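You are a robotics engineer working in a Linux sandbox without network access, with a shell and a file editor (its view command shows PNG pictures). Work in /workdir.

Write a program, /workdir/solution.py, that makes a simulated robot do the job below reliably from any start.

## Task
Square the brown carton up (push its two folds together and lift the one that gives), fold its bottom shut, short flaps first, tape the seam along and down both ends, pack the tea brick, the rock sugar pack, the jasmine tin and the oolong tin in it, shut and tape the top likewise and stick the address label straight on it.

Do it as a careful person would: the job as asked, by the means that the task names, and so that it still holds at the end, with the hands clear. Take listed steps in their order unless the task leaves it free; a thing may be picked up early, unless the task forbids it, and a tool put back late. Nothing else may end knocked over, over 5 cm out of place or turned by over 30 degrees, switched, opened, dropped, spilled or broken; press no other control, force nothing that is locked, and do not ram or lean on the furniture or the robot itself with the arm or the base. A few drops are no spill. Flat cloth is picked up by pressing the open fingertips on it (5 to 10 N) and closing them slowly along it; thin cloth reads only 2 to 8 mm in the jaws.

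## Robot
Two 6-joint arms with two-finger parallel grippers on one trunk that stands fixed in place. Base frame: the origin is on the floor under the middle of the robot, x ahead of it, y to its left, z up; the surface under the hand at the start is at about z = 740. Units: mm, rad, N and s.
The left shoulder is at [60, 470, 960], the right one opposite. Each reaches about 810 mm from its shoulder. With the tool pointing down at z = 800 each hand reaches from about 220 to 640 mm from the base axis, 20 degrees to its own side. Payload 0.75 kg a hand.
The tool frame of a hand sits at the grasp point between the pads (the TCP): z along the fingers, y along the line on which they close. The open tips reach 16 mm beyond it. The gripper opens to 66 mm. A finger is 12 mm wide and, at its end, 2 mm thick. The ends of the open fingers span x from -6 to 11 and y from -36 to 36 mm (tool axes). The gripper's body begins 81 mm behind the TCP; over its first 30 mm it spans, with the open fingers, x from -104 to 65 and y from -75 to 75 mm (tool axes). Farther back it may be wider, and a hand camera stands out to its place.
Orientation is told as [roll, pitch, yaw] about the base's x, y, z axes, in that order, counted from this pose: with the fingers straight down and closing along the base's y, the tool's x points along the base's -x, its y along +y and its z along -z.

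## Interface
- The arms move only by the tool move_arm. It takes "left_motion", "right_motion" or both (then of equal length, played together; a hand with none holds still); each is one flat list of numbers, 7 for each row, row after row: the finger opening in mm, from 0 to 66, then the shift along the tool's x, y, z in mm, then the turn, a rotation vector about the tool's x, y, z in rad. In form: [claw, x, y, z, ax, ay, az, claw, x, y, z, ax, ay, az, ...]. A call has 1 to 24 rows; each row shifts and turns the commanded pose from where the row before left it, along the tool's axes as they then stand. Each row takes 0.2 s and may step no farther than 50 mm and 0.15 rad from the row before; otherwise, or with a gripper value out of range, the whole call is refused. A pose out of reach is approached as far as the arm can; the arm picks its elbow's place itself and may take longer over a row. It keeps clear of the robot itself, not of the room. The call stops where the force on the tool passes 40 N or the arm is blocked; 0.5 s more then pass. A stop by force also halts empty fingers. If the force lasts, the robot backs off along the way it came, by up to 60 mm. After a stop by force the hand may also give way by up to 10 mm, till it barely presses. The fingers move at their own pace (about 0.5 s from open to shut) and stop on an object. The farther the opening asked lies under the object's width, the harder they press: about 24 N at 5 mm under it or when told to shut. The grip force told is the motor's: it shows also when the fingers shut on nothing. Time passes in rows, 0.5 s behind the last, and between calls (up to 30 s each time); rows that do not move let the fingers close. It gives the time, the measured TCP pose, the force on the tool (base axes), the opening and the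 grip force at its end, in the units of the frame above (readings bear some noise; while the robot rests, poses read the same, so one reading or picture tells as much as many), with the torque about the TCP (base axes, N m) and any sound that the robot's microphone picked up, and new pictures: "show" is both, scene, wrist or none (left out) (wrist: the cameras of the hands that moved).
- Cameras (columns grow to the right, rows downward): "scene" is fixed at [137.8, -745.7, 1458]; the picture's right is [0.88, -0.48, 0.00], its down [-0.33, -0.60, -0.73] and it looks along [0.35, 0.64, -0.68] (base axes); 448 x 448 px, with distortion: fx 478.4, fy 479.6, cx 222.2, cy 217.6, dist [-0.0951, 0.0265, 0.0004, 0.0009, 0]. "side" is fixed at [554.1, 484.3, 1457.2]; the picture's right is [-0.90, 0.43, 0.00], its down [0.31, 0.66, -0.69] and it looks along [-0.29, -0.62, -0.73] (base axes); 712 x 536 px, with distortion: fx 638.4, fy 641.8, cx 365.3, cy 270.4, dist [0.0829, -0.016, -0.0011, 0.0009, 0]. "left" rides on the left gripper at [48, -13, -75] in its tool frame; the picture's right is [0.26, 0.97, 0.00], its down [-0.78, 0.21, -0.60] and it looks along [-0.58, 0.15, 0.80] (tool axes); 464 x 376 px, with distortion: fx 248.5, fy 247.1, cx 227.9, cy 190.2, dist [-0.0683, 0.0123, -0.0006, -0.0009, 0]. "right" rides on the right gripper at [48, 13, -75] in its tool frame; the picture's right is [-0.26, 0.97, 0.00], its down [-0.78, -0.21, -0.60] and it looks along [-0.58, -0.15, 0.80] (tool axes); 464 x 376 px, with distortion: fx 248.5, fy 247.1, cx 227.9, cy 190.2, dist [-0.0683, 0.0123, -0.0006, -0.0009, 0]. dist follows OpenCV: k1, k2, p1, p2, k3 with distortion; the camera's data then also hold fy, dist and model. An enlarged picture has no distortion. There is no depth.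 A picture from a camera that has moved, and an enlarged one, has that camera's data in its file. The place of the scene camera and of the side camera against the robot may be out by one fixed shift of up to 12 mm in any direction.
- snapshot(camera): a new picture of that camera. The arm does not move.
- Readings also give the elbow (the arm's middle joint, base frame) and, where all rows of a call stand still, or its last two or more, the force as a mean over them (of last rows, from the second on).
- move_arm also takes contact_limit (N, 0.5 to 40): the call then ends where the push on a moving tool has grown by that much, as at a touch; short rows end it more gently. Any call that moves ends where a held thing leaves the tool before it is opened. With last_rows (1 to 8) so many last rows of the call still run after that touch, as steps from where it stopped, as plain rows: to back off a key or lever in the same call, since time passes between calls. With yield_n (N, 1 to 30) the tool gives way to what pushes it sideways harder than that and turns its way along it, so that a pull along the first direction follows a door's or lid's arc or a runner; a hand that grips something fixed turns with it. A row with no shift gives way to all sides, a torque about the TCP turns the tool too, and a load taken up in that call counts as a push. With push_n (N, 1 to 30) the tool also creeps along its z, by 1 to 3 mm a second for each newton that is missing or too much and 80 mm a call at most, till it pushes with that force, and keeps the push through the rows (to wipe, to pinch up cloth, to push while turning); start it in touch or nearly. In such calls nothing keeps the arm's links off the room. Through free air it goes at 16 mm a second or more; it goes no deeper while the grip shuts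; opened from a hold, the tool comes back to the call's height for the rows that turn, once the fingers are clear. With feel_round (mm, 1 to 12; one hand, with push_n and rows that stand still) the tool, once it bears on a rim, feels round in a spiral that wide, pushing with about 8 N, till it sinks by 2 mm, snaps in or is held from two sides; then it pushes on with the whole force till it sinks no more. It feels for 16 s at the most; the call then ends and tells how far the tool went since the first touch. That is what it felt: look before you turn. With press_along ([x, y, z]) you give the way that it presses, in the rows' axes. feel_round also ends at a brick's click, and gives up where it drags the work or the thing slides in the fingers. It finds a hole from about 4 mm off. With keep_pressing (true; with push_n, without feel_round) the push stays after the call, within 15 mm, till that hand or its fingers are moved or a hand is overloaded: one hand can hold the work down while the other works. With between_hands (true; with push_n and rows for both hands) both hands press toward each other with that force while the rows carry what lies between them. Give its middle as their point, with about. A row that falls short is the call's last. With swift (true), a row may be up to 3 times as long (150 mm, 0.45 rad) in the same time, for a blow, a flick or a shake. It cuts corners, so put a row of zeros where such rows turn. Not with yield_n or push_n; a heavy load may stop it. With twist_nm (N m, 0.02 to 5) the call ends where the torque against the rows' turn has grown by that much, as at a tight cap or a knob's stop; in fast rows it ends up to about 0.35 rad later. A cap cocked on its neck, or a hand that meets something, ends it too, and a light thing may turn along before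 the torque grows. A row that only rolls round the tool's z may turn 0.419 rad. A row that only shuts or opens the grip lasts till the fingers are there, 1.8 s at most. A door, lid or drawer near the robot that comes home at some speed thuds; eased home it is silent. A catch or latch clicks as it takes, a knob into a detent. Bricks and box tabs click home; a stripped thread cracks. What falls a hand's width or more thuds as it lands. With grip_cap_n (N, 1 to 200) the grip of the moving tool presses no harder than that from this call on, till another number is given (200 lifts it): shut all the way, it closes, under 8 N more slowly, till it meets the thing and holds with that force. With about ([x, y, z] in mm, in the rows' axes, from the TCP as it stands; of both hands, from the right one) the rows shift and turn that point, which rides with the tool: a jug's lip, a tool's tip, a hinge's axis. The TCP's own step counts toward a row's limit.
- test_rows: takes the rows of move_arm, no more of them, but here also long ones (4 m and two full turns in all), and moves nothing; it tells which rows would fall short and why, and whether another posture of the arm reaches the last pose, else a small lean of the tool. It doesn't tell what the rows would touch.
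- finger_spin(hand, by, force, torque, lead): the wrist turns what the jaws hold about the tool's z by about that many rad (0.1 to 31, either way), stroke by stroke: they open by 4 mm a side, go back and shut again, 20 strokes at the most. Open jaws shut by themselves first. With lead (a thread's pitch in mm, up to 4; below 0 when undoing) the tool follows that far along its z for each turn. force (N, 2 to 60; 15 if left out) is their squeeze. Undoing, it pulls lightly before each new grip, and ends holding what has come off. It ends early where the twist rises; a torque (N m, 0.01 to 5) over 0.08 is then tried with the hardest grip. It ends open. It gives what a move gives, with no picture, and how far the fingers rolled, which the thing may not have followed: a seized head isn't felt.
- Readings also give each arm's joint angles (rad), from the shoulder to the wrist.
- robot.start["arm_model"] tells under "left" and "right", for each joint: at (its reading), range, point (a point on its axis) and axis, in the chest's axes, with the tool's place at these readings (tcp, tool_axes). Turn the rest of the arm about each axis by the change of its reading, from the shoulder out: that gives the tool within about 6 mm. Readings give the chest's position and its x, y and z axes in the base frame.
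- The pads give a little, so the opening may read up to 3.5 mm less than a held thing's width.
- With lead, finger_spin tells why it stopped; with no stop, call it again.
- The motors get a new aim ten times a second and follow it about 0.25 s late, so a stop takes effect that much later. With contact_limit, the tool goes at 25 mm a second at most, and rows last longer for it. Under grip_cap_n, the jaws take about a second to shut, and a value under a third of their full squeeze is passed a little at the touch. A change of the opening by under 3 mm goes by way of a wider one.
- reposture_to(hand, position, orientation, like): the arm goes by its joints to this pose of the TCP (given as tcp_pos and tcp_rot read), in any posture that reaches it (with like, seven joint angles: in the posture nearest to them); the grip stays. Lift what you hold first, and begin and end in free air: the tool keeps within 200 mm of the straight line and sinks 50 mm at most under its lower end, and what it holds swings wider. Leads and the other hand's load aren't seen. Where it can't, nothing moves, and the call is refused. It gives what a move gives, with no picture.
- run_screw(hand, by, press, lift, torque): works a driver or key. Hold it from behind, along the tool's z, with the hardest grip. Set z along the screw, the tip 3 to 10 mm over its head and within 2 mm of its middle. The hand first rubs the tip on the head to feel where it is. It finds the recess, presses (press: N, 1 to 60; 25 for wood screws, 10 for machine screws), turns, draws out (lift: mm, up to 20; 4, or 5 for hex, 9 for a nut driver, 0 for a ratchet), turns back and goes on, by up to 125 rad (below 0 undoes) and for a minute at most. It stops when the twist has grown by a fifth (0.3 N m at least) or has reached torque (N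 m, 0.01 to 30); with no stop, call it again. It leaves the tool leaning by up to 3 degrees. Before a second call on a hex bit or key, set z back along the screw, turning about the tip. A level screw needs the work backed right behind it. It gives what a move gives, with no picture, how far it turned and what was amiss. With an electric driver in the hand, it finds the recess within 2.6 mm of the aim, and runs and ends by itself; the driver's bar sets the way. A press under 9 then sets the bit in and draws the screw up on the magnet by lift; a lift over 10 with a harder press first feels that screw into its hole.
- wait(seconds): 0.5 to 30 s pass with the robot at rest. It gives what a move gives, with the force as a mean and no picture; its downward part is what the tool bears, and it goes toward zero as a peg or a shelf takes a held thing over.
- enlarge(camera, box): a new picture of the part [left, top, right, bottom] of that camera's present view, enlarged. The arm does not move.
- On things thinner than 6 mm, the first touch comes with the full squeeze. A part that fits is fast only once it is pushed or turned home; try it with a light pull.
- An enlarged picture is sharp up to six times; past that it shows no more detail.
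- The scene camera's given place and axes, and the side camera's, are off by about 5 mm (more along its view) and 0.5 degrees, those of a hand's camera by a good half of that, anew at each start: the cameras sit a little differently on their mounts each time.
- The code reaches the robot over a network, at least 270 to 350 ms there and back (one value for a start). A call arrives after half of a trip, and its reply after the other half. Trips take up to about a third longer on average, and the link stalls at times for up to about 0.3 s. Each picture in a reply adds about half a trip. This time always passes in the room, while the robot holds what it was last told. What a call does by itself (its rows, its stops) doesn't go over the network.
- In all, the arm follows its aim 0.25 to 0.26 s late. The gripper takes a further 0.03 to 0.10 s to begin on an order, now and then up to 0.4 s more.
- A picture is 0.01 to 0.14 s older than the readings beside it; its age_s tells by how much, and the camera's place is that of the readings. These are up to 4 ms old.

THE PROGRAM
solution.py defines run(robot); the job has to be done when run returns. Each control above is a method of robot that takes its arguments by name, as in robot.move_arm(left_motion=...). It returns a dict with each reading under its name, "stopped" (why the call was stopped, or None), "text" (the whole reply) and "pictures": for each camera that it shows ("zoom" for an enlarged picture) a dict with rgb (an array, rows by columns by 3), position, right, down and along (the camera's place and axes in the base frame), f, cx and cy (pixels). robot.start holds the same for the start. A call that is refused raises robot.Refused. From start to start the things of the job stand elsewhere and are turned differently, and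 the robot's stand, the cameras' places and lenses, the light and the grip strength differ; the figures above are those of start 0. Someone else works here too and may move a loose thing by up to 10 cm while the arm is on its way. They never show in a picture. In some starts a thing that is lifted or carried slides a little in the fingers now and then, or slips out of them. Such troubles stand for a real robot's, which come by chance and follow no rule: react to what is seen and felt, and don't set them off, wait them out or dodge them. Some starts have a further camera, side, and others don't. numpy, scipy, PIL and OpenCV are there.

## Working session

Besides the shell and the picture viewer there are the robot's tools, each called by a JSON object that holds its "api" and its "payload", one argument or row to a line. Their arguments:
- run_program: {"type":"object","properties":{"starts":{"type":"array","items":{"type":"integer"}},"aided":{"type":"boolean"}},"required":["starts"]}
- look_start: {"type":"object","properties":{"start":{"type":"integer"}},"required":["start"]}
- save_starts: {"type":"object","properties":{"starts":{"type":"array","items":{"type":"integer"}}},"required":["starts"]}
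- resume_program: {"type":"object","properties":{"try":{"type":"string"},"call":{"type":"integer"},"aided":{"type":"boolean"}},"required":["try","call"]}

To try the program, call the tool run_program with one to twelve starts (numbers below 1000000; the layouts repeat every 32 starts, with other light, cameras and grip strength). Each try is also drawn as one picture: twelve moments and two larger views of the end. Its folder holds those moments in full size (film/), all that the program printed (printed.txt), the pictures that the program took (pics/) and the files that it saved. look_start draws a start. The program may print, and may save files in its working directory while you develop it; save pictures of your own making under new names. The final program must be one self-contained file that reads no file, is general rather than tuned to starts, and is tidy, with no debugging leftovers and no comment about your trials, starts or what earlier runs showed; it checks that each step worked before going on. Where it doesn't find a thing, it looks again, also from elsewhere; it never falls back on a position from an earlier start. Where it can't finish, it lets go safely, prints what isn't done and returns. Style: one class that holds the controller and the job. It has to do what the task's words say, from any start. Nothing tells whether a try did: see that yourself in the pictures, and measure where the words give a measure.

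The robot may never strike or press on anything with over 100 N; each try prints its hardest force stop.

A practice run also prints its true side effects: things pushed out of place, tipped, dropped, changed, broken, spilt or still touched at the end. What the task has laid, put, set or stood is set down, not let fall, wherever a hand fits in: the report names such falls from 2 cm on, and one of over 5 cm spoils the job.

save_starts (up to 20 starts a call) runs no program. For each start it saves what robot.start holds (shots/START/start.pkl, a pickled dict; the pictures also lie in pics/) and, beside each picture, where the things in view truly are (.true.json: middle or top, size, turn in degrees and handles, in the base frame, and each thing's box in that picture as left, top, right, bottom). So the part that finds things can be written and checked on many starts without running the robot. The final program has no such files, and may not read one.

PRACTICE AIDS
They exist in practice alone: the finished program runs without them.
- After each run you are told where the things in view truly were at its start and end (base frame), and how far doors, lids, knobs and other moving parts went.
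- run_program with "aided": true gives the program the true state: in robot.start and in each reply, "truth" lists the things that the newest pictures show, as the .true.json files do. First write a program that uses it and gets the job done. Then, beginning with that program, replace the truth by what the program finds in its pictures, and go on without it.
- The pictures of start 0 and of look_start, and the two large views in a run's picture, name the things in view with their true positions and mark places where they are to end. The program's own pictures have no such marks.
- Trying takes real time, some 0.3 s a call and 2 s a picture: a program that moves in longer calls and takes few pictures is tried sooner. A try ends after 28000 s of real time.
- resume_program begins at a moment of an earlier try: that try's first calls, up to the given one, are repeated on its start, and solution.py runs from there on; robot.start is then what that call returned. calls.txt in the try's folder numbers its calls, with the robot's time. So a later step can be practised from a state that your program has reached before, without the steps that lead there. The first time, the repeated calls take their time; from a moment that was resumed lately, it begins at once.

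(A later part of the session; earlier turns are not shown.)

```bash
cd /workdir; sed -n 290,533p src/c_control.py
```

```text
    def back_off(self, hand):
        """Draws a hand away from whatever it touches. It keeps hold of a thing that it carries."""
        arm = self.arms[hand]
        self.take_over(hand)
        if arm.load.name and self.opening(hand) < 12:
            self.note(arm.load.name, np.r_[self.carried(hand)[0][:2], 0])
            arm.load = EMPTY
        if not arm.load.name and self.opening(hand) > 1 and self.reading[hand + '_grasp_force'] > 3:
            self.grip(hand, min(self.opening(hand) + 20, WIDE))
        if self.clearance(hand, arm.goal[None])[0] < 25:
            ways = [[shifted(backed(self.aim(hand), back * t), Z * up * t) for t in (0.3, 0.6, 1)]
                    for back, up in ((70, 0), (60, 30), (30, 60), (0, 70), (35, 10), (0, 30))]
            self.go(hand, *ways[np.argmax(self.room(hand, ways) - np.arange(len(ways)))], step=15)

    def attempt(self, step, *arguments, tries=4):
        """Does a step; if it goes wrong, the hands back off and it is begun again."""
        for left in range(tries)[::-1]:
            try:
                return step(*arguments)
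            except Trouble as trouble:
                if not left:
                    raise
                print(f'Once more, as {trouble}.')
            for hand in HANDS:
                with suppress(Trouble):
                    self.back_off(hand)

    # ----------------------------------------------------------------------------------------------------- looking

    def camera_pose(self, view, offset, shift, mount):
        """Where a picture was taken from, given the errors of the arm's readings and of the camera's mount."""
        told = true = self.cameras[view.camera].first.told
        if view.camera in HANDS:
            position, axes = forward(view.camera, view.joints + offset)[:2]
            told, true = ((p + a @ HAND_CAMERA[view.camera][0], a) for p, a in (view.tool, (position + shift, axes)))
        position, axes = nudged(true, mount)
        change = axes @ told[1].T
        return position + change @ (view.told[0] - told[0]), change @ view.told[1]

    def locate(self, view):
        arm = self.arms.get(view.camera, SimpleNamespace(offset=0, shift=0))
        view.pose = self.camera_pose(view, arm.offset, arm.shift, self.cameras[view.camera].mount)

    def view(self, name, picture):
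        view, camera = make_view(picture), self.cameras[name]
        view.camera = name
        if name in HANDS:
            view.joints, view.tool = self.told_joints(name), self.told_pose(name)
        self.locate(view)
        tint = table_tint(view) if len(camera.tints) < 9 else None
        camera.tints += [] if tint is None else [tint]
        view.warmth, view.masks = colour_masks(view.rgb, np.median(camera.tints or [PLAIN_TINT], 0))
        return view

    def snap(self, *names):
        return [self.view(name, self.robot.snapshot(camera=name)['pictures'][name]) for name in names]

    def viewpoints(self, hand, target, distances, tilts, azimuths=range(0, 360, 30), margin=50):
        """Joint angles at which a hand's camera has the target in view ahead of the fingers."""
        ray = frame(HAND_CAMERA[hand][1], X)
        poses = []
        for tilt in tilts:
            for azimuth in azimuths:
                along = heading(azimuth) * sin(tilt) - Z * cos(tilt)
                for roll in range(0, 360, 30):
                    axes = frame(along, heading(azimuth + 180)) @ turn(Z, roll) @ ray.T
                    poses += [(target - along * d - axes @ HAND_CAMERA[hand][0], axes) for d in distances]
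        joints, slack = self.solve(hand, *map(np.array, zip(*poses)))
        boxes = [box for box in self.boxes() if distance_to(box, target) > 10]
        eyes = np.array([position + axes @ HAND_CAMERA[hand][0] for position, axes in poses])
        in_view = ~hidden(boxes, eyes[:, None], target + ring(25, 25, 0)).any(1)
        joints = joints[in_view & (slack > 35) & (joint_room(joints) > 0.25)]
        return joints[self.clearance(hand, joints) > margin] if len(joints) else joints

    def look_from(self, hand, goal):
        self.travel(hand, goal, WIDE, show='wrist')
        return self.view(hand, self.reading['pictures'][hand])

    def look_at(self, hand, target, distances=(260, 340, 420), tilts=(15, 30, 45), **options):
        """A picture of the target from the nearest good viewpoint."""
        joints = self.viewpoints(hand, target, distances, tilts, **options)
        if not len(joints):
            raise Trouble(f'the {hand} camera cannot be brought to bear')
        return self.look_from(hand, joints[np.linalg.norm((joints - self.arms[hand].goal) * JOINT_LEVER, axis=1).argmin()])

    def park(self, *hands):
        for hand in hands or HANDS:
            if np.any(self.arms[hand].goal != PARKED[hand]):
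                self.travel(hand, PARKED[hand], WIDE)

    # ------------------------------------------------------------------------------------------------- calibration

    def adjust(self, views, place, reaches):
        """Fits the errors of both arms and of all cameras, and the flat carton's place, to the carton's outline."""
        names = list(self.cameras)
        spread = np.concatenate([(50, 50, 10)] + [ARM_SPREAD if name in HANDS else FIXED_SPREAD for name in names])
        values = np.zeros(len(spread))

        def errors_of(name, scaled):
            first = 3 + 15 * names.index(name)
            return np.split((scaled * spread)[first:first + 15], [6, 9])

        def carton(scaled):
            return [placed(part, place + (scaled * spread)[:3]) for part in flat_shape()]

        def errors(scaled):
            corners = np.vstack(carton(scaled))
            return np.concatenate([misses(edges, corners, self.camera_pose(edges.view, *errors_of(edges.view.camera,
                                   scaled))) * edges.scale * 0.5 for edges in matches] + [scaled])

        for reach in reaches:
            matches = [match(view, carton(values), reach) for view in views]
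            result = least_squares(errors, values, loss='soft_l1', max_nfev=12)
            values = result.x
            for name in names:
                offset, shift, self.cameras[name].mount = errors_of(name, values)
                if name in HANDS:
                    self.arms[name].goal = self.arms[name].goal + offset - self.arms[name].offset
                    self.arms[name].offset, self.arms[name].shift = offset, shift
            for view in views:
                self.locate(view)
        corners = np.vstack(carton(values))
        agreeing = [(np.abs(misses(edges, corners)) < 2.5).sum() / max(1, len(edges.edges)) for edges in matches]
        return place + (values * spread)[:3], np.array(agreeing)

    def calibrate(self):
        """Looks at the flat carton from many postures to learn how far the arms and cameras are from their readings."""
        self.obstacles = {'unseen': [block((0, 0, 0), (150, -900, 0), (900, 900, 110)),
                                     block((0, 0, 0), (540, -900, 0), (900, 900, 450))]}
        self.park()
        views = self.snap(*self.cameras)
        place = find_flat([view for view in views if view.camera in self.fixed])
        for hand in HANDS:
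            candidates = self.viewpoints(hand, placed(np.zeros(3), place), (300, 380, 460), (10, 25, 40, 52), margin=40)
            for joints in spread_out(candidates, 9):
                views.append(self.look_from(hand, joints))
            self.park(hand)
        for view in views:
            if view.camera in HANDS:
                sight(view, [placed(part, place) for part in flat_shape()])
        place, agreeing = self.adjust(views, place, (8, 4, 2.5))
        if np.sort(agreeing)[2] < 0.7:
            raise Trouble('the pictures of the carton do not agree')
        self.note_flat(place)
        return views

    # ------------------------------------------------------------------------------------------------- the things

    def note(self, name, place):
        self.places[name] = np.array(place, float)
        self.obstacles[name] = [block(place, *corners) for corners in MODELS[name].boxes]

    def spots(self, name, low, high, pitch=16):
        """Places between two corners of the table where a thing may stand, clear of the other things."""
        points = grid((*low, TABLE + 10), (*high, TABLE + 10), (*((np.array(high) - low) // pitch + 1).astype(int), 1))
        for box in self.boxes(name):
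            points = points[distance_to(box, points) > 8]
        return np.vstack([np.c_[points[:, :2], np.full(len(points), yaw)] for yaw in MODELS[name].yaws])

    def note_flat(self, place):
        self.places['carton'] = place
        self.obstacles['carton'] = [block(place, (-190, -131, 0), (190, 131, 14))]

    def carton_parts(self, shear, flaps):
        """The squared carton's panels about its place. Its x points left, its y toward the robot."""
        parts = tube_shape(flaps, [90 * self.carton.sealed] * 4, shear)
        parts = [part @ turn(X, -90 * self.carton.lying).T for part in parts]
        return [part - Z * np.vstack(parts)[:, 2].min() for part in parts]

    def note_carton(self, place, **state):
        vars(self.carton).update(state)
        corners = np.vstack(self.carton_parts(self.carton.shear, self.carton.flaps))
        self.places['carton'] = np.array([*place[:2], wrap(place[2])])
        self.obstacles['carton'] = [block(place, corners.min(0), corners.max(0))]

    def fit_carton(self, views, flaps):
        """Fits the carton with its flaps at about those angles: place, shear and flap angles, and the agreement."""
        def shape(values):
            return [placed(part, values) for part in self.carton_parts(values[3], values[4:])]

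        known, shear = self.places['carton'], self.carton.shear
        points = np.vstack([part[::2] * 0.8 + part.mean(0) * 0.2 for part in self.carton_parts(shear, flaps)])
        sought = search(views, 'card', points, places_near(known, 120, 30, (17, 17, 7)))[0]
        return [fit(views, shape, np.r_[place, shear, flaps], (20, 20, 8, 5, 6, 6, 6, 6), outside=('table', 'white', 'dark'))
                for place in (known, sought)]

    def see_carton(self, hands=HANDS, states=()):
        """Finds the squared carton anew with the fixed cameras and those hands' cameras.

        Its flaps may be as last noted or in one of those states.
        """
        if hands:
            self.park(*hands)
        views = self.snap(*hands, *self.fixed)
        fits = [result for flaps in (self.carton.flaps, *states) for result in self.fit_carton(views, flaps)]
        values, agreeing = max(fits, key=lambda result: result[1])
        self.seen = views, values, agreeing
        self.cs()
        if agreeing < 0.4:
            raise Trouble('the carton does not look as it should')
        self.note_carton(values[:3], shear=values[3], flaps=np.clip(values[4:], -45, 90))

    def on_carton(self, point, axes, force=(0, 0, 0), tip=None):
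        """A pose with its force, all given in the carton's axes."""
        place, shear = self.places['carton'], self.carton.shear
        point = np.array([point[0] + point[1] * sin(shear), point[1] * cos(shear), point[2]])
        return *by_tip(placed(point, place), turn(Z, place[2]) @ axes, tip), turn(Z, place[2]) @ force

    def seek(self, name, views=()):
        """Finds a thing on the table, in the pictures at hand or else in new ones from one place after another."""
        low, high = REGIONS.get(name, REGIONS['goods'])
        views, stands = list(views), grid((*low, TABLE), (*high, TABLE), (5, 7, 1))[[17, 12, 22, 15, 19, 8, 26]]
        for stand in stands:
            place = find(views, name, self.spots(name, low, high), self.boxes(name)) if views else None
            if place is not None:
                return self.note(name, place)
            hand = 'left' if stand[1] > -100 else 'right'
            self.park(OTHER[hand])
            views = views[-4:] + [self.look_at(hand, stand, (340, 420, 500))]
        raise Trouble(f'the {name} is not to be seen')

    def see(self, name):
        """Looks at a thing from close by, and finds it again if it has been moved."""
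        middle = placed(MODELS[name].points.mean(0), self.places[name])
        hand = 'left' if middle[1] > -60 else 'right'
        self.park(OTHER[hand])
        self.seek(name, [self.look_at(hand, middle), *self.snap(*self.fixed)])
        return self.places[name]

    def survey(self):
        """Calibrates, and finds the things on the table and the table's front edge."""
        views = self.calibrate()
        views.append(self.look_at('left', np.array([420, 130, TABLE]), (380, 440), (0, 15)))
        views.append(self.look_at('right', np.array([420, -540, TABLE]), (380, 440), (0, 15)))
        for name in MODELS:
            self.seek(name, views)
        del self.obstacles['unseen']
        points = grid((150, -650, TABLE), (330, 350, TABLE), (37, 40, 1)).reshape(37, 40, 3)
        shown = sum(sample(view.masks['table'], project(view, points)) for view in views).sum(1)
        self.edge = points[np.argmax(shown > shown.max() / 2), 0, 0]

    def free_around(self, points, ignore=('carton',)):
        """For each set of points, its least distance from the things on the table."""
        return np.min([distance_to(box, points).min(-1) for box in self.boxes(*ignore)], 0)
```

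```bash
cd /workdir; cat src/d_square.py src/e_shut.py
```

```text
    # --------------------------------------------------------------------------------------------------- squaring

    def see_flat(self):
        self.park()
        self.note_flat(find_flat(self.snap(*HANDS, 'scene'), self.places['carton']))
        return self.places['carton']

    def fold_poses(self, place):
        """Poses with the shut fingertips at the folds: two of the left hand at the one that stays, with its tips
        turned thin and turned broad, and one of the right hand at the one that gives."""
        stays, gives = placed(X * -190, place), placed(X * 190, place)
        return (by_tip(stays + Z, lean(place[2], 28, -90)), by_tip(stays + Z * 3, lean(place[2], 29, 180)),
                by_tip(gives + Z * 4, lean(place[2] + 180, 22, 180), TIP_EDGE))

    def flat_goal(self, place):
        """Where the flat carton leaves room for both hands and for its own opening."""
        rim = np.vstack([ring(190, 130, 8), grid((-145, -130, 8), (145, 130, 8), (4, 2, 1))])
        walls = [grid((-190 - up, -130, up), (0, 130, 0), (1, 9, 1)) for up in np.linspace(0, 115, 5)]
        poses = self.fold_poses((0, 0, 0))
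        hands = [position - Z * TABLE + hand_points(0) @ axes.T + X * away
                 for (position, axes), away in zip(poses, (-10, -10, 15))]
        goals = np.vstack([place, grid((340, -330, -102), (440, -180, -72), (6, 16, 6))])
        room = self.free_around(swept(np.vstack([rim, *walls, *hands]), goals))
        change = goals - place
        change[:, 2] = wrap(change[:, 2])
        way = np.min([self.free_around(swept(rim, place + change * t)) for t in (0.2, 0.4, 0.6, 0.8)], 0)
        support = swept(grid((-200, -50, 0), (200, 50, 0)), goals)[..., 0].min(1) - self.edge
        wrists = swept([backed(poses[0], HAND_LENGTH)[0] - Z * TABLE], goals)[:, 0] - self.arms['left'].shift
        reach = UPPER_ARM + FOREARM - np.linalg.norm(wrists - SHOULDER['left'], axis=1)
        scores = np.minimum.reduce([room, way + 10, support + 5, reach - 12, np.full(len(goals), 16)])
        scores -= np.linalg.norm((goals - FLAT_PLACE) * (0.1, 0.06, 0.35), axis=1)
        scores[0] += 5
        return goals[scores.argmax()]

    def dragging_ways(self, stops):
        """Poses in which the shut fingertips of each hand follow a spot of the flat carton through those places."""
        def way(hand, spots):
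            def plan(points, swing, tilt):
                return [by_tip(point, lean(bearing(points[2] - SHOULDER[hand]) + swing, tilt)) for point in points]

            return self.choose(hand, plan, spots, (0, 20, -20, 40), (25, 35, 45, 52), gap=0,
                               ignore=('table', 'carton', OTHER[hand]))

        tracks = np.swapaxes(swept(np.vstack([ring(150, 85, 9), ring(110, 40, 9)]), stops), 0, 1)
        left = way('left', tracks[np.linalg.norm(tracks - SHOULDER['left'], axis=2).max(1).argsort()[:16]])
        opposite = 1.5 * placed(np.zeros(3), stops[0]) - 0.5 * left[0][0]
        return {'left': left, 'right': way('right', tracks[np.linalg.norm(tracks[:, 0] - opposite, axis=1).argsort()[:3]])}

    def slide_flat(self):
        """Slides the flat carton under two fingertips to where it can be opened."""
        share = 1.0
        for _ in range(5):
            place = self.see_flat()
            change = self.flat_goal(place) - place
            change[2] = wrap(change[2])
            if not change.any():
                return
            stops = place + np.linspace(0, min(share, 45 / (abs(change[2]) + 1)), 5)[:, None] * change
            try:
                ways, share = self.dragging_ways(stops), 1.0
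            except Trouble:
                share /= 2
                continue
            for hand, way in ways.items():
                self.travel(hand, shifted(way[0], Z * 30), 0)
            self.settle(*HANDS, within=4)
            self.move({hand: [(*way[0], Z * -6)] for hand, way in ways.items()}, step=12)
            drag = {hand: unit(way[-1][0] - way[0][0]) * 1.5 - Z * 6 for hand, way in ways.items()}
            self.move({hand: [(*pose, drag[hand]) for pose in way[1:]] for hand, way in ways.items()}, step=12)
            self.move({hand: [(*shifted(way[-1], Z * 70), Z * 0)] for hand, way in ways.items()})
            self.note_flat(stops[-1])
        self.see_flat()

    def touch_down(self, hand, pose, force):
        """Lowers a hand to a pose on a surface, and tells by how much the surface is higher than was thought."""
        self.go(hand, (*shifted(pose, -Z * 3), -Z * force), step=8)
        return self.pose(hand)[0][2] - pose[0][2]

    def open_tube(self, height):
        """Pushes the flat carton's folds together and lifts the one that gives, on past upright as card springs back.

        The fold only gives if the right fingertips, that high above the table, meet it between its two layers.
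        """
        place = self.places['carton']
        toward = -heading(place[2])
        left, broad, right = self.fold_poses(place)
        left, right = shifted(left, toward * 12), shifted(right, -toward * 14)
        self.travel('left', shifted(left, Z * 45), 0)
        self.travel('right', shifted(right, Z * 45), 0)
        self.move({'left': [shifted(left, Z * 14)], 'right': [shifted(right, Z * 14)]}, step=15)
        self.settle(*HANDS, within=2.5)
        if self.touch_down('left', left, 6) > 4:
            raise Trouble('the left fingertips came down on something')
        right = shifted(right, Z * (self.touch_down('right', right, 12) + height))
        self.go('right', (*right, Z * 0), step=8)
        self.settle('right', within=1)
        left, right = shifted(left, -toward * 10 - Z * 3), shifted(right, toward * 14)
        self.move({'left': [(*left, -Z * 6), (*left, -Z * 6 - toward * 12)],
                   'right': [right, (*right, toward * 15)]}, step=5)
        self.rep('push'); self.tr()
        hinge = placed(X * 30 + Z * 3, place) + toward * 4

        def arc(angle, push, down=0.0, radius=160.0):
            point = hinge + radius * (Z * sin(angle) - toward * cos(angle))
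            return *by_tip(point, right[1], TIP_EDGE), toward * push - Z * down

        self.go('right', shifted(right, Z * 22), step=3)
        self.rep('lift'); self.tr()
        self.move({'left': [(*left, -Z * 6 - toward * 3)], 'right': [arc(25, 7)]}, step=5)
        self.go('right', arc(40, 6, 1), step=6)
        self.rep('40'); self.tr()
        if np.dot(self.tip('right') - hinge, -toward) > 140:
            self.move({'left': [(*left, Z * 0), shifted(left, toward * 15), shifted(left, toward * 15 + Z * 70)],
                       'right': [(*right, toward * 3), (*shifted(right, -toward * 15), Z * 0),
                                 shifted(right, Z * 70 - toward * 15)]}, step=10)
            raise Trouble('the fold did not give')
        left = shifted(broad, toward * 8 - Z * 3)
        self.move({'left': [left], 'right': [arc(50, 6, 3)]}, step=16)
        self.go('right', arc(60, 6, 6), arc(72, 6, 11), arc(84, 5, 18), step=8)
        self.rep('84'); self.tr()
        self.move({'left': [(*shifted(left, toward * 8 + Z * 12), Z * 0), shifted(left, toward * 35 + Z * 60),
                            shifted(left, toward * 110 + Z * 150), shifted(left, toward * 170 + Z * 200)],
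                   'right': [arc(87, 4, 19), arc(93, 2, 18), arc(99, 0, 15), arc(105, 0, 12)]}, step=25)
        self.rep('105'); self.tr()
        self.go('right', arc(115, 0, 9), arc(125, 0, 7), arc(134, 0, 7), step=8)
        self.robot.wait(seconds=10)
        self.rep('137'); self.tr()
        self.go('right', arc(125, 0, 4), arc(110, 0, 3), arc(98, 0, 2), arc(90, 0, 0, 166), step=6)
        self.go('right', arc(84, 0, 0, 180), arc(78, 0, 0, 215), step=10)
        self.note_carton(np.r_[placed(X * -80, place)[:2], place[2] + 180], lying=True, shear=5, flaps=[0] * 4)

    def square_up(self):
        heights = iter((6.7, 5.3, 8, 6.7, 4, 9.3))

        def once():
            self.slide_flat()
            self.open_tube(next(heights))

        self.attempt(once, tries=6)

    def work_place(self):
        """Where the carton is best shut, taped and turned over: within reach of both arms and clear of the things."""
        body = np.vstack([ring(120, 90, 20), ring(120, 135, 60), grid((120, -90, 70), (190, 90, 70), (2, 5, 1))])
        best, low, high = WORK_PLACES[self.carton.sealed]
        goals = grid((*low, best[2]), (*high, best[2]), (7, 11, 1))
        support = swept(ring(113, 83, 0), goals)[..., 0].min(1) - self.edge
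        scores = np.minimum.reduce([self.free_around(swept(body, goals)), support + 25, np.full(len(goals), 25)])
        return goals[(scores - np.linalg.norm(goals - best, axis=1) * 0.2).argmax()]

    def stand_up(self):
        """Takes the carton by its far long flap, the upper one while it lies, and stands it square at the work place."""
        self.see_carton()
        carton, start, goal = self.carton, self.places['carton'], self.work_place()
        far = self.middle_height()
        change = np.r_[goal[:2] - start[:2], wrap(goal[2] - start[2])]

        def plan(along, skew, roll):
            poses = []
            for t, lift in ((0, 0), (0.02, 8), (0.2, 14), (0.4, 12), (0.6, 10), (0.8, 10), (1, 10)):
                tilt, shear = 90 * (1 - t) * carton.lying, carton.shear * (1 - t)
                height = far * cos(tilt) + (HALF_WIDE * cos(shear) + 1.5) * sin(tilt) + lift
                point = turn(X, -tilt) @ (along - HALF_WIDE * sin(shear), -HALF_WIDE * cos(shear), HINGE_LONG + FLAP - 15)
                axes = turn(X, -tilt * 8 / 9) @ turn(Y, skew) @ DOWN @ turn(Z, roll)
                poses.append((placed(point + Z * height, start + change * t), turn(Z, start[2] + change[2] * t) @ axes))
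            return [backed(poses[0], 50)] + poses + [shifted(poses[-1], Z * 42)]

        way = self.choose('right', plan, (0, 25, 50), (0, -15, 15, -30, 30), (0, 180), gap=50, ignore=('carton',))
        self.travel('right', way[0], 50)
        self.settle('right')
        self.go('right', way[1], step=20)
        if not 1 < self.grip('right', 0) < 7:
            self.grip('right', 50)
            self.go('right', way[0])
            raise Trouble('the flap was missed')
        self.go('right', *way[2:-1], step=18)
        self.settle('right', within=3)
        self.go('right', (*shifted(way[-2], -Z * 10), -Z * 2), step=6)
        self.note_carton(goal, lying=False, shear=0.0)
        self.rep('set'); self.tr()
        if not carton.sealed:
            push = [self.on_carton((HALF_LONG + off, 55, far + 25), lean(180, 33)) for off in (62, -12, 40)]
            self.travel('left', push[0][:2], 0)
            self.go('left', push[1], step=8)
            self.rep('square'); self.tr()
            self.go('left', push[2], step=8)
            self.rep('back'); self.tr()
        self.grip('right', 40)
        self.go('right', (*way[-1], Z * 0))

    # ------------------------------------------------------------------------------------------------------ shutting

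    def middle_height(self):
        """How far the middle of the standing carton's walls is above the table."""
        return HINGE_LONG + (BOARD / 2 if self.carton.sealed else FLAP)

    def from_left(self):
        """The left hand's axes at the carton's top, as flat as it can be while its wrist stays bent."""
        return lean(180, 47 if self.carton.sealed else 51)

    def flap_point(self, outward, across, angle, radius, off=5.0):
        """A point off the outer face of the upper flap on that side, when the flap is folded by that angle."""
        reach, hinge = (HALF_LONG, HINGE_SHORT) if outward[0] else (HALF_WIDE, HINGE_LONG)
        return (outward * (reach - radius * sin(angle) + off * cos(angle)) + across
                + Z * (self.middle_height() + hinge + radius * cos(angle) + off * sin(angle)))

    def fold_short_flaps(self):
        """Folds both short flaps in against each other; then the open right fingers take over and hold both."""
        self.note_carton(self.places['carton'] - (0, 0, self.carton.shear / 2), shear=0.0)
        upright, finger = turn(Z, -10) @ turn(X, -5) @ frame(-Z, -Y), np.array([2.5, WIDE / 2, 16])
        left, right = [], []
        for angle, off, push, down in ((0, 28, 0, 0), (0, 5, 0, 0), (25, 4, 2, 2), (50, 4, 2, 4), (75, 3, 1, 5), (100, 2, 0, 5)):
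            left.append(self.on_carton(self.flap_point(X, Y * 3, angle * 1.05, 62 - angle / 10, off + 2),
                                       self.from_left(), (-push, 0, -down)))
            right.append(self.on_carton(self.flap_point(-X, Y * (6 + angle / 8), angle, 62, off), upright, (push, 0, -down), finger))
        self.travel('left', left[0][:2], 0)
        self.travel('right', shifted(right[0], Z * 55), WIDE)
        self.go('right', right[0], step=20)
        self.settle(*HANDS, within=2.5)
        for k in range(1, 6):
            self.move({'left': left[k:k + 1], 'right': right[k:k + 1]}, step=9)
            self.rep('pushed'); self.tr()
        self.settle(*HANDS, within=4)
        self.rep('shorts'); self.tr()
        self.go('right', self.on_carton((0, 19, self.middle_height() + HINGE_SHORT - 11), upright, (0, 0, -7)), step=5)
        self.rep('centre'); self.tr()
        self.go('left', (*shifted(left[-1], Z * 25), Z * 0), backed(shifted(left[-1], Z * 25), 100), step=15)
        self.rep('handed'); self.tr()

    def fold_long_flaps(self):
        """The left hand pinches the far long flap and turns it over the short ones, which frees the right hand to shut
        the near one. Then the open left fingers shut the far flap and hold both down."""
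        def pinch(angle, down):
            point = self.flap_point(-Y, X * 86, angle, 46, 0)
            return self.on_carton(point, turn(X, -angle) @ lean(180, 47), (0, 0, -down), np.zeros(3))

        self.travel('left', backed(pinch(0, 0), 75), 56, margin=15)
        self.settle('left', within=3)
        self.go('left', pinch(0, 0), step=20)
        self.settle('left', within=3)
        self.grip('left', 0)
        self.rep('pinch'); self.tr()
        self.go('left', pinch(16, 2), pinch(32, 4), pinch(46, 6), step=9)
        self.rep('rolled'); self.tr()
        self.go('right', (*shifted(self.aim('right'), Z * 30), Z * 0), shifted(self.aim('right'), Z * 130), step=15)
        self.rep('up'); self.tr()
        right = [self.on_carton(self.flap_point(Y, X * 5, angle, radius, off), lean(-90, 47 if self.carton.sealed else 55), (0, -push, -down))
                 for angle, radius, off, push, down in ((0, 68, 32, 0, 0), (0, 68, 6, 0, 0), (25, 66, 5, 2, 2.5),
                                                        (50, 62, 5, 2, 4.5), (75, 58, 5, 1, 6), (93, 56, 5, 0, 7))]
        self.travel('right', right[0][:2], 0)
        self.settle('right', within=3)
        self.go('right', *right[1:], step=9)
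        self.rep('near'); self.tr()
        self.go('left', pinch(62, 4), step=9)
        self.robot.wait(seconds=10)
        self.go('left', pinch(40, 0), step=9)
        self.grip('left', 24)
        self.go('left', backed(self.aim('left'), 75), step=15)
        self.rep('out'); self.tr()
        outer = np.array([2.5, 26, 16])
        left = [self.on_carton(self.flap_point(-Y, X * 70, angle, radius, off), self.from_left(), (0, push, -down), outer)
                for angle, radius, off, push, down in ((15, 68, 25, 0, 0), (28, 68, 5, 0, 0), (45, 68, 4, 2.5, 2.5),
                                                       (62, 67, 4, 2.5, 4.5), (78, 62, 3, 1, 6), (91, 56, 2, 0, 11))]
        self.arms['left'].gap = 52
        self.go('left', backed(left[0], 70), left[0])
        self.settle('left', within=3)
        for pose in left[1:]:
            self.move({'left': [pose], 'right': [(*right[-1][:2], right[-1][2] - pose[2] * (0.7, 0.7, 0))]}, step=9)
            self.rep('far'); self.tr()
        self.go('right', (*backed(right[-1], 15), Z * 0), backed(right[-1], 90))
        self.rep('held'); self.tr()
        self.robot.wait(seconds=10)
        self.go('left', (*shifted(left[-1], Z * 15), Z * 0), shifted(left[-1], Z * 80), step=15)
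        self.note_carton(self.places['carton'], flaps=SPRUNG)

    def shut(self):
        """Folds the upper flaps in. The long ones spring back halfway, and keep the short ones down."""
        self.see_carton()
        self.fold_short_flaps()
        self.fold_long_flaps()
        self.see_carton()
        if min(self.carton.flaps[:2]) < 70 or min(self.carton.flaps[2:]) < 35:
            raise Trouble('the flaps did not stay folded')
```

```bash
cd /workdir; cat src/f_tape.py src/g_turn.py src/x_job.py src/y_run.py
```

```text
    # ------------------------------------------------------------------------------------------------------- taping

    @staticmethod
    def gun_way(place, skew, stand):
        """Places of the gun that stand it up on its nose and lift it, as the fingers can only hold it hanging.

        It begins turned by the skew about the spot where it is gripped.
        """
        yaw, stand = place[2] + skew, np.array([*stand, TABLE])
        nose, ahead = placed(GUN_GRIP, place) + turn(Z, yaw) @ (GUN_NOSE - GUN_GRIP), bearing(stand - SHOULDER['right'])
        stops = [(nose + (stand - nose) * t, yaw + wrap(ahead + 30 - yaw) * t, 42 * t) for t in np.linspace(0, 1, 6)]
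        stops += [(stand, ahead + 30 + 105 * t, 42 + 46 * sin(90 * t)) for t in np.linspace(0, 1, 8)[1:]]
        stops.append((stand + Z * 130, ahead + 135, 88))
        return [by_tip(point, turn(Z, yaw) @ turn(Y, pitch), GUN_NOSE) for point, yaw, pitch in stops]

    def see_gun_in_hand(self):
        """Measures how the gun sits in the fingers, by its red handle and the rim of its hub."""
        view, (position, axes) = self.snap('right')[0], self.pose('right')
        hub = drum(130, 26, 37, 52, 53)
        parts = [grid((-55, -10, 14), (71.5, 10, 42)), hub[hub[:, 0] < 120]]

        def seat(values):
            own = rotation(np.radians([0, *values[2:]])) @ ON_GUN
            return by_tip(np.array([values[0], 0, values[1]]), own, GUN_GRIP)

        def shape(values):
            origin, own = seat(values)
            return [position + (origin + part @ own.T) @ axes.T for part in parts]

        fits = [fit([view], shape, (*guess, 0), (10, 8, 10, 4), (9, 4, 2, 1.2), inside='pink', outside=('not pink',))
                for guess in ((0, 0, 0), (0, 12, 0), (14, 0, 0), (12, 10, 0), (28, 0, 0), (0, 0, -14))]
        values, agreeing = max(fits, key=lambda result: result[1])
        self.seen = [view], values, agreeing, shape(values); print(self.robot.calls, 'seat', values, round(agreeing, 2), self.opening('right'), self.reading['right_grasp_force'])
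        if agreeing < 0.6 or self.opening('right') < 12:
            raise Trouble('the tape gun is not in the hand')
        self.hold('right', 'tape gun', *seat(values))

    def take_gun(self):
        """Picks up the tape gun and lets it hang from the level right hand."""
        place = self.see('tape gun')

        def plan(skew, stand):
            way = [(origin + axes @ GUN_GRIP, axes @ ON_GUN) for origin, axes in self.gun_way(place, skew, stand)]
            return [shifted(way[0], Z * 70)] + way

        way = self.choose('right', plan, range(0, 25, 3), GUN_STANDS, enough=8, flipped=False, gap=44,
                          ignore=('tape gun', 'table'))
        self.travel('right', self.solve('right', *way[0], False)[0], 44)
        self.settle('right')
        seen = find(self.snap('right', *self.fixed), 'tape gun', places_near(place, 112, 45, (15, 15, 7)), ())
        if seen is None or np.linalg.norm(placed(GUN_GRIP, seen) - placed(GUN_GRIP, place)) > 9:
            raise Trouble('the tape gun has been moved')
        self.go('right', way[1], step=14)
        self.settle('right')
        if not 15 < self.grip('right', 0) < 27:
            self.grip('right', 50)
            self.go('right', way[0])
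            raise Trouble('the tape gun was missed')
        self.see_gun_in_hand()
        self.arms['right'].load.weight /= 2
        self.go('right', *way[2:-1], step=18)
        self.arms['right'].load.weight *= 2
        self.go('right', way[-1], self.pose_at('right', self.crossing('right', False)), step=25)
        self.cross_wrist('right')

    def hang_gun(self):
        """Brings the hanging gun from wherever it is to beside the carton's near end, above the flaps."""
        self.see_gun_in_hand()
        here, ready = self.aim('right'), self.rolling(-180, 70, 192)
        way = [(np.maximum(here[0], (-np.inf, -np.inf, ready[0][2])), here[1]), ready[:2]]
        self.go('right', *((point, frame(heading(bearing(axes[:, 2])) + Z * 0.08, axes[:, 0]), Z * 0) for point, axes in way),
                step=25)

    def return_gun(self, place):
        """Lays the gun down at that place, by the way that it was picked up."""
        def plan(skew, stand):
            way = [self.carrying('right', *stop) for stop in self.gun_way(place, skew, stand)]
            return way[::-1] + [backed(way[0], 75)]

        if not self.arms['right'].load.name:
            self.take_gun()
        if self.arms['right'].goal[4] < 0:
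            self.hang_gun()
            self.go('right', self.pose_at('right', self.crossing('right', True)), step=25)
            self.cross_wrist('right')
        self.see_gun_in_hand()
        way = self.choose('right', plan, range(0, 25, 3), GUN_STANDS, enough=8, least=-8, ignore=('table',))
        self.go('right', way[0], shifted(way[1], Z * 15), step=25)
        self.settle('right', within=3)
        self.arms['right'].load.weight /= 2
        self.go('right', *way[1:-1], step=18)
        self.arms['right'].load = EMPTY
        self.go('right', way[-2])
        self.grip('right', 44)
        self.go('right', way[-1], step=20)
        self.note('tape gun', place)

    def top_height(self):
        return self.middle_height() + HINGE_LONG + BOARD

    def press_flaps(self):
        """Holds both long flaps down with the open left fingers."""
        top = self.top_height()
        poses = [self.on_carton((70, 0, top + up), self.from_left(), (0, 0, -down)) for up, down in ((80, 0), (45, 0), (20, 5), (0, 13))]
        self.travel('left', poses[0][:2], 52)
        self.settle('left', within=3)
        self.go('left', *poses[1:], step=9)
        self.note_carton(self.places['carton'], flaps=SHUT)

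    def press_far_flap(self):
        """Takes the left hand off the seam, to hold the carton down beside the gun's way."""
        def plan(swing, tilt, along):
            return [self.on_carton((along, -67, self.top_height() + up), lean(180 - swing, tilt, -90), (0, 0, -down))
                    for up, down in ((35, 0), (0, 13))]

        self.go('left', (*shifted(self.aim('left'), Z * 12), Z * 0), backed(shifted(self.aim('left'), Z * 30), 60), step=15)
        way = self.choose('left', plan, (40, 33, 26), (60, 52, 68), (85, 97), gap=0, ignore=('carton', 'right'))
        self.travel('left', way[0][:2], 0, margin=20)
        self.settle('left', within=3)
        self.go('left', way[1], step=9)

    def rolling(self, along, up, angle, push=(0, 0), dip=0.0):
        """The pose that has the gun's roller there, measured from the middle of the carton's top, and pushes so."""
        load = self.arms['right'].load
        return self.on_carton((along, 0, self.top_height() + up), turn(X, dip) @ gun_axes(angle) @ load.axes.T,
                              (push[0], 0, push[1]), load.tip)

    def roll(self, *poses):
        """Runs the gun through those poses, while the left hand braces the carton against it. Tells what was heard."""
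        brace, self.sounds = self.aim('left'), []
        self.move({'right': poses, 'left': [(*brace, pose[2] * (-0.7, -0.7, 0) - Z * 13) for pose in poses]}, step=8)
        self.gun_rep()
        return ' '.join(self.sounds)

    def tape_wall(self, side, stops):
        """Rolls along an end wall, and presses harder at each stop where the tape is not heard to come off the roll."""
        heard = ''
        for up, angle, dip in stops:
            for push in (5.5, 8):
                sounds = self.roll(self.rolling(side * (END + ROLLER), up, angle, (-side * push, 0), dip))
                if 'rip' in sounds:
                    break
            heard += sounds
        return heard

    def lay_tape(self):
        """Runs the gun up one end, along the seam and down the other end, and draws it away to cut the tape."""
        at, wall, dip = self.rolling, END + ROLLER, 12 * self.carton.sealed
        self.go('right', at(-wall - 55, 30, 205), at(-wall - 40, -40, 232), at(-wall - 18, -47, 232), step=20)
        self.settle('right')
        near = self.tape_wall(-1, ((-47, 232, 0), (-31, 235, 0), (-14, 233, 0)))
        self.roll(at(-wall, -10, 230), at(-wall, 10, 220), at(6 - END, ROLLER + 4, 203))
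        along = self.roll(at(10 - END, ROLLER, 195, (1, -6)))
        along += self.roll(at(12 - END, ROLLER + 5, 193), at(25 - END, ROLLER + 4, 187))
        along += self.roll(at(26 - END, ROLLER, 186, (0, -7)), at(-65, ROLLER, 182, (0, -7)))
        if np.linalg.norm(self.tip('right') - placed((-65, 0, self.top_height() + ROLLER), self.places['carton'])) > 19:
            raise Trouble('the roller is caught')
        along += self.roll(at(-10, ROLLER, 178, (0, -7)))
        self.press_far_flap()
        along += self.roll(at(40, ROLLER, 175, (0, -7)), at(END - 5, ROLLER, 168, (0, -7)))
        self.roll(at(wall + 1, 9, 150, (0, -3)), at(wall + 6, -3, 115), at(wall + 6, -15, 100, dip=dip / 4))
        self.settle('right')
        far = self.tape_wall(1, ((-15, 100, dip / 4), (-32, 100, dip * 0.6), (-49, 102, dip)))
        self.roll(at(wall + 12, -47, 105, dip=dip))
        self.go('right', at(END + 50, -46, 115, dip=dip / 2), at(END + 90, -20, 135), at(END + 100, 60, 150), step=12); self.gun_rep()
        self.go('left', (*shifted(self.aim('left'), Z * 20), Z * 0), step=10)
        self.go('right', at(END + 60, 90, 175), step=25)
        return min(near.count('rip'), far.count('rip')) > 1 and 'snap' not in along + far

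    def bare_spots(self):
        """How many spots along the seam and down its two ends show no tape."""
        self.see_carton(states=[SPRUNG])
        place, top, end = self.places['carton'], self.top_height(), END
        views = self.snap(*self.cameras)
        for hand, side in (('right', -1), ('left', 1)):
            views.append(self.look_at(hand, placed((side * end, 0, top - 15), place), (220, 290, 360), (40, 50, 60),
                                      azimuths=place[2] + 90 + side * 90 + np.arange(-45, 46, 15), margin=35))
            self.park(hand)
        spots = [((side * end, 0, top - down), X * side) for side in (-1, 1) for down in (10, 30)]
        spots += [((along, 0, top), Z) for along in range(-100, 101, 20)]
        points, normals = (np.array(values) for values in zip(*spots))
        taped = np.zeros(len(spots), bool)
        for view in views:
            across = placed(points[:, None] + Y * np.array([-10, 10, -45, 45])[:, None], place)
            warmth = sample(view.warmth, project(view, across))
            lane, beside = warmth[:, :2].mean(1), warmth[:, 2:].mean(1)
            sight_line = (view.pose[0] - across[:, 0]) @ turn(Z, place[2])
            facing = (sight_line * normals).sum(1) > 0.25 * np.linalg.norm(sight_line, axis=1)
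            taped |= facing & (lane > 1.08) & (lane > beside + 0.22)
        print('   taped', taped.astype(int))
        return (~taped).sum()

    def tape_once(self, home):
        """One strip from end to end. Tells whether it was heard to go on in one piece."""
        self.park('left')
        if self.arms['right'].load.name:
            self.see_gun_in_hand()
            if self.arms['right'].goal[4] > 0 or self.arms['right'].load.axes[0, 0] < cos(14):
                self.return_gun(home)
        if not self.arms['right'].load.name:
            self.take_gun()
        self.hang_gun()
        if self.arms['right'].load.axes[0, 0] < cos(14):
            raise Trouble('the tape gun has turned in the fingers')
        self.see_carton(('left',), [SPRUNG])
        self.press_flaps()
        return self.lay_tape()

    def tape(self):
        """Tapes the seam, and again where the sound or a look tells that tape is missing."""
        home = self.attempt(self.see, 'tape gun')
        for _ in range(3):
            if not self.attempt(self.tape_once, home, tries=5):
                print('Once more, as the tape broke off.')
                self.attempt(self.tape_once, home, tries=5)
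            self.attempt(self.return_gun, home)
            if not self.attempt(self.bare_spots):
                return
        raise Trouble('the tape does not hold everywhere')

    def tip_over(self):
        """Lifts the carton between two fingertips, off its middle, so that it swings round onto its far wall."""
        self.see_carton()
        place, near, below = self.places['carton'], 56.0, 25.0
        start, rest = self.middle_height() - below, HALF_WIDE + near
        stops = [(45, near, start, 0), (2, near, start, 0), (2, near, start, 8), (2, near, 200, 8), (2, 45, 168, 8),
                 (2, below, rest, 8), (2, below, rest, 0), (45, below, rest, 0)]
        self.obstacles['sweep'] = [block(place, (-92, -170, 0), (92, 190, 340))]

        def way(hand, side, swings, tilts):
            def plan(swing, tilt):
                return [self.on_carton((side * (HALF_LONG + off), y, z), lean(90 + side * 90 + swing, tilt),
                                       (-side * push, 0, 0)) for off, y, z, push in stops]

            return self.choose(hand, plan, swings, tilts, gap=0, ignore=('carton', OTHER[hand]))

        try:
            ways = {'left': way('left', 1, (-10, -20, 0, -30, 10), (60, 66, 54, 72, 48)),
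                    'right': way('right', -1, (-25, -32, -39, -18), (64, 70, 58, 52))}
        finally:
            del self.obstacles['sweep']
        for hand, own in ways.items():
            self.travel(hand, own[0][:2], 0, margin=30)
        self.settle(*HANDS, within=3)
        for k in range(1, len(stops)):
            self.move({hand: own[k:k + 1] for hand, own in ways.items()}, step=10)
            self.rep(str(stops[k])); self.tr()
        self.note_carton(place, lying=True, sealed=True, flaps=[0] * 4)

    # ------------------------------------------------------------------------------------------------------ the job

    def steps(self):
        def tried(step):
            return lambda: self.attempt(step)

        return [('finding the things', tried(self.survey)), ('fetching the far goods', self.gather),
                ('squaring the carton up', self.square_up), ('standing it bottom up', tried(self.stand_up)),
                ('shutting the bottom', tried(self.shut)), ('taping the bottom', self.tape),
                ('tipping the carton over', tried(self.tip_over)), ('standing it upright', tried(self.stand_up)),
                ('packing the goods', self.pack), ('shutting the top', tried(self.shut)), ('taping the top', self.tape),
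                ('sticking the label on', self.label), ('clearing the hands away', tried(self.park))]

    def let_go(self):
        for hand in HANDS:
            with suppress(Trouble):
                self.back_off(hand)
                self.park(hand)

    def do_job(self):
        steps = self.steps()
        for k, (_, step) in enumerate(steps):
            try:
                step()
            except Trouble as trouble:
                print(f'Giving up, as {trouble}. Not done: {", ".join(name for name, _ in steps[k:])}.')
                return self.let_go()
        print('The carton is packed, taped and labelled.')


def run(robot):
    Packer(robot).do_job()
```

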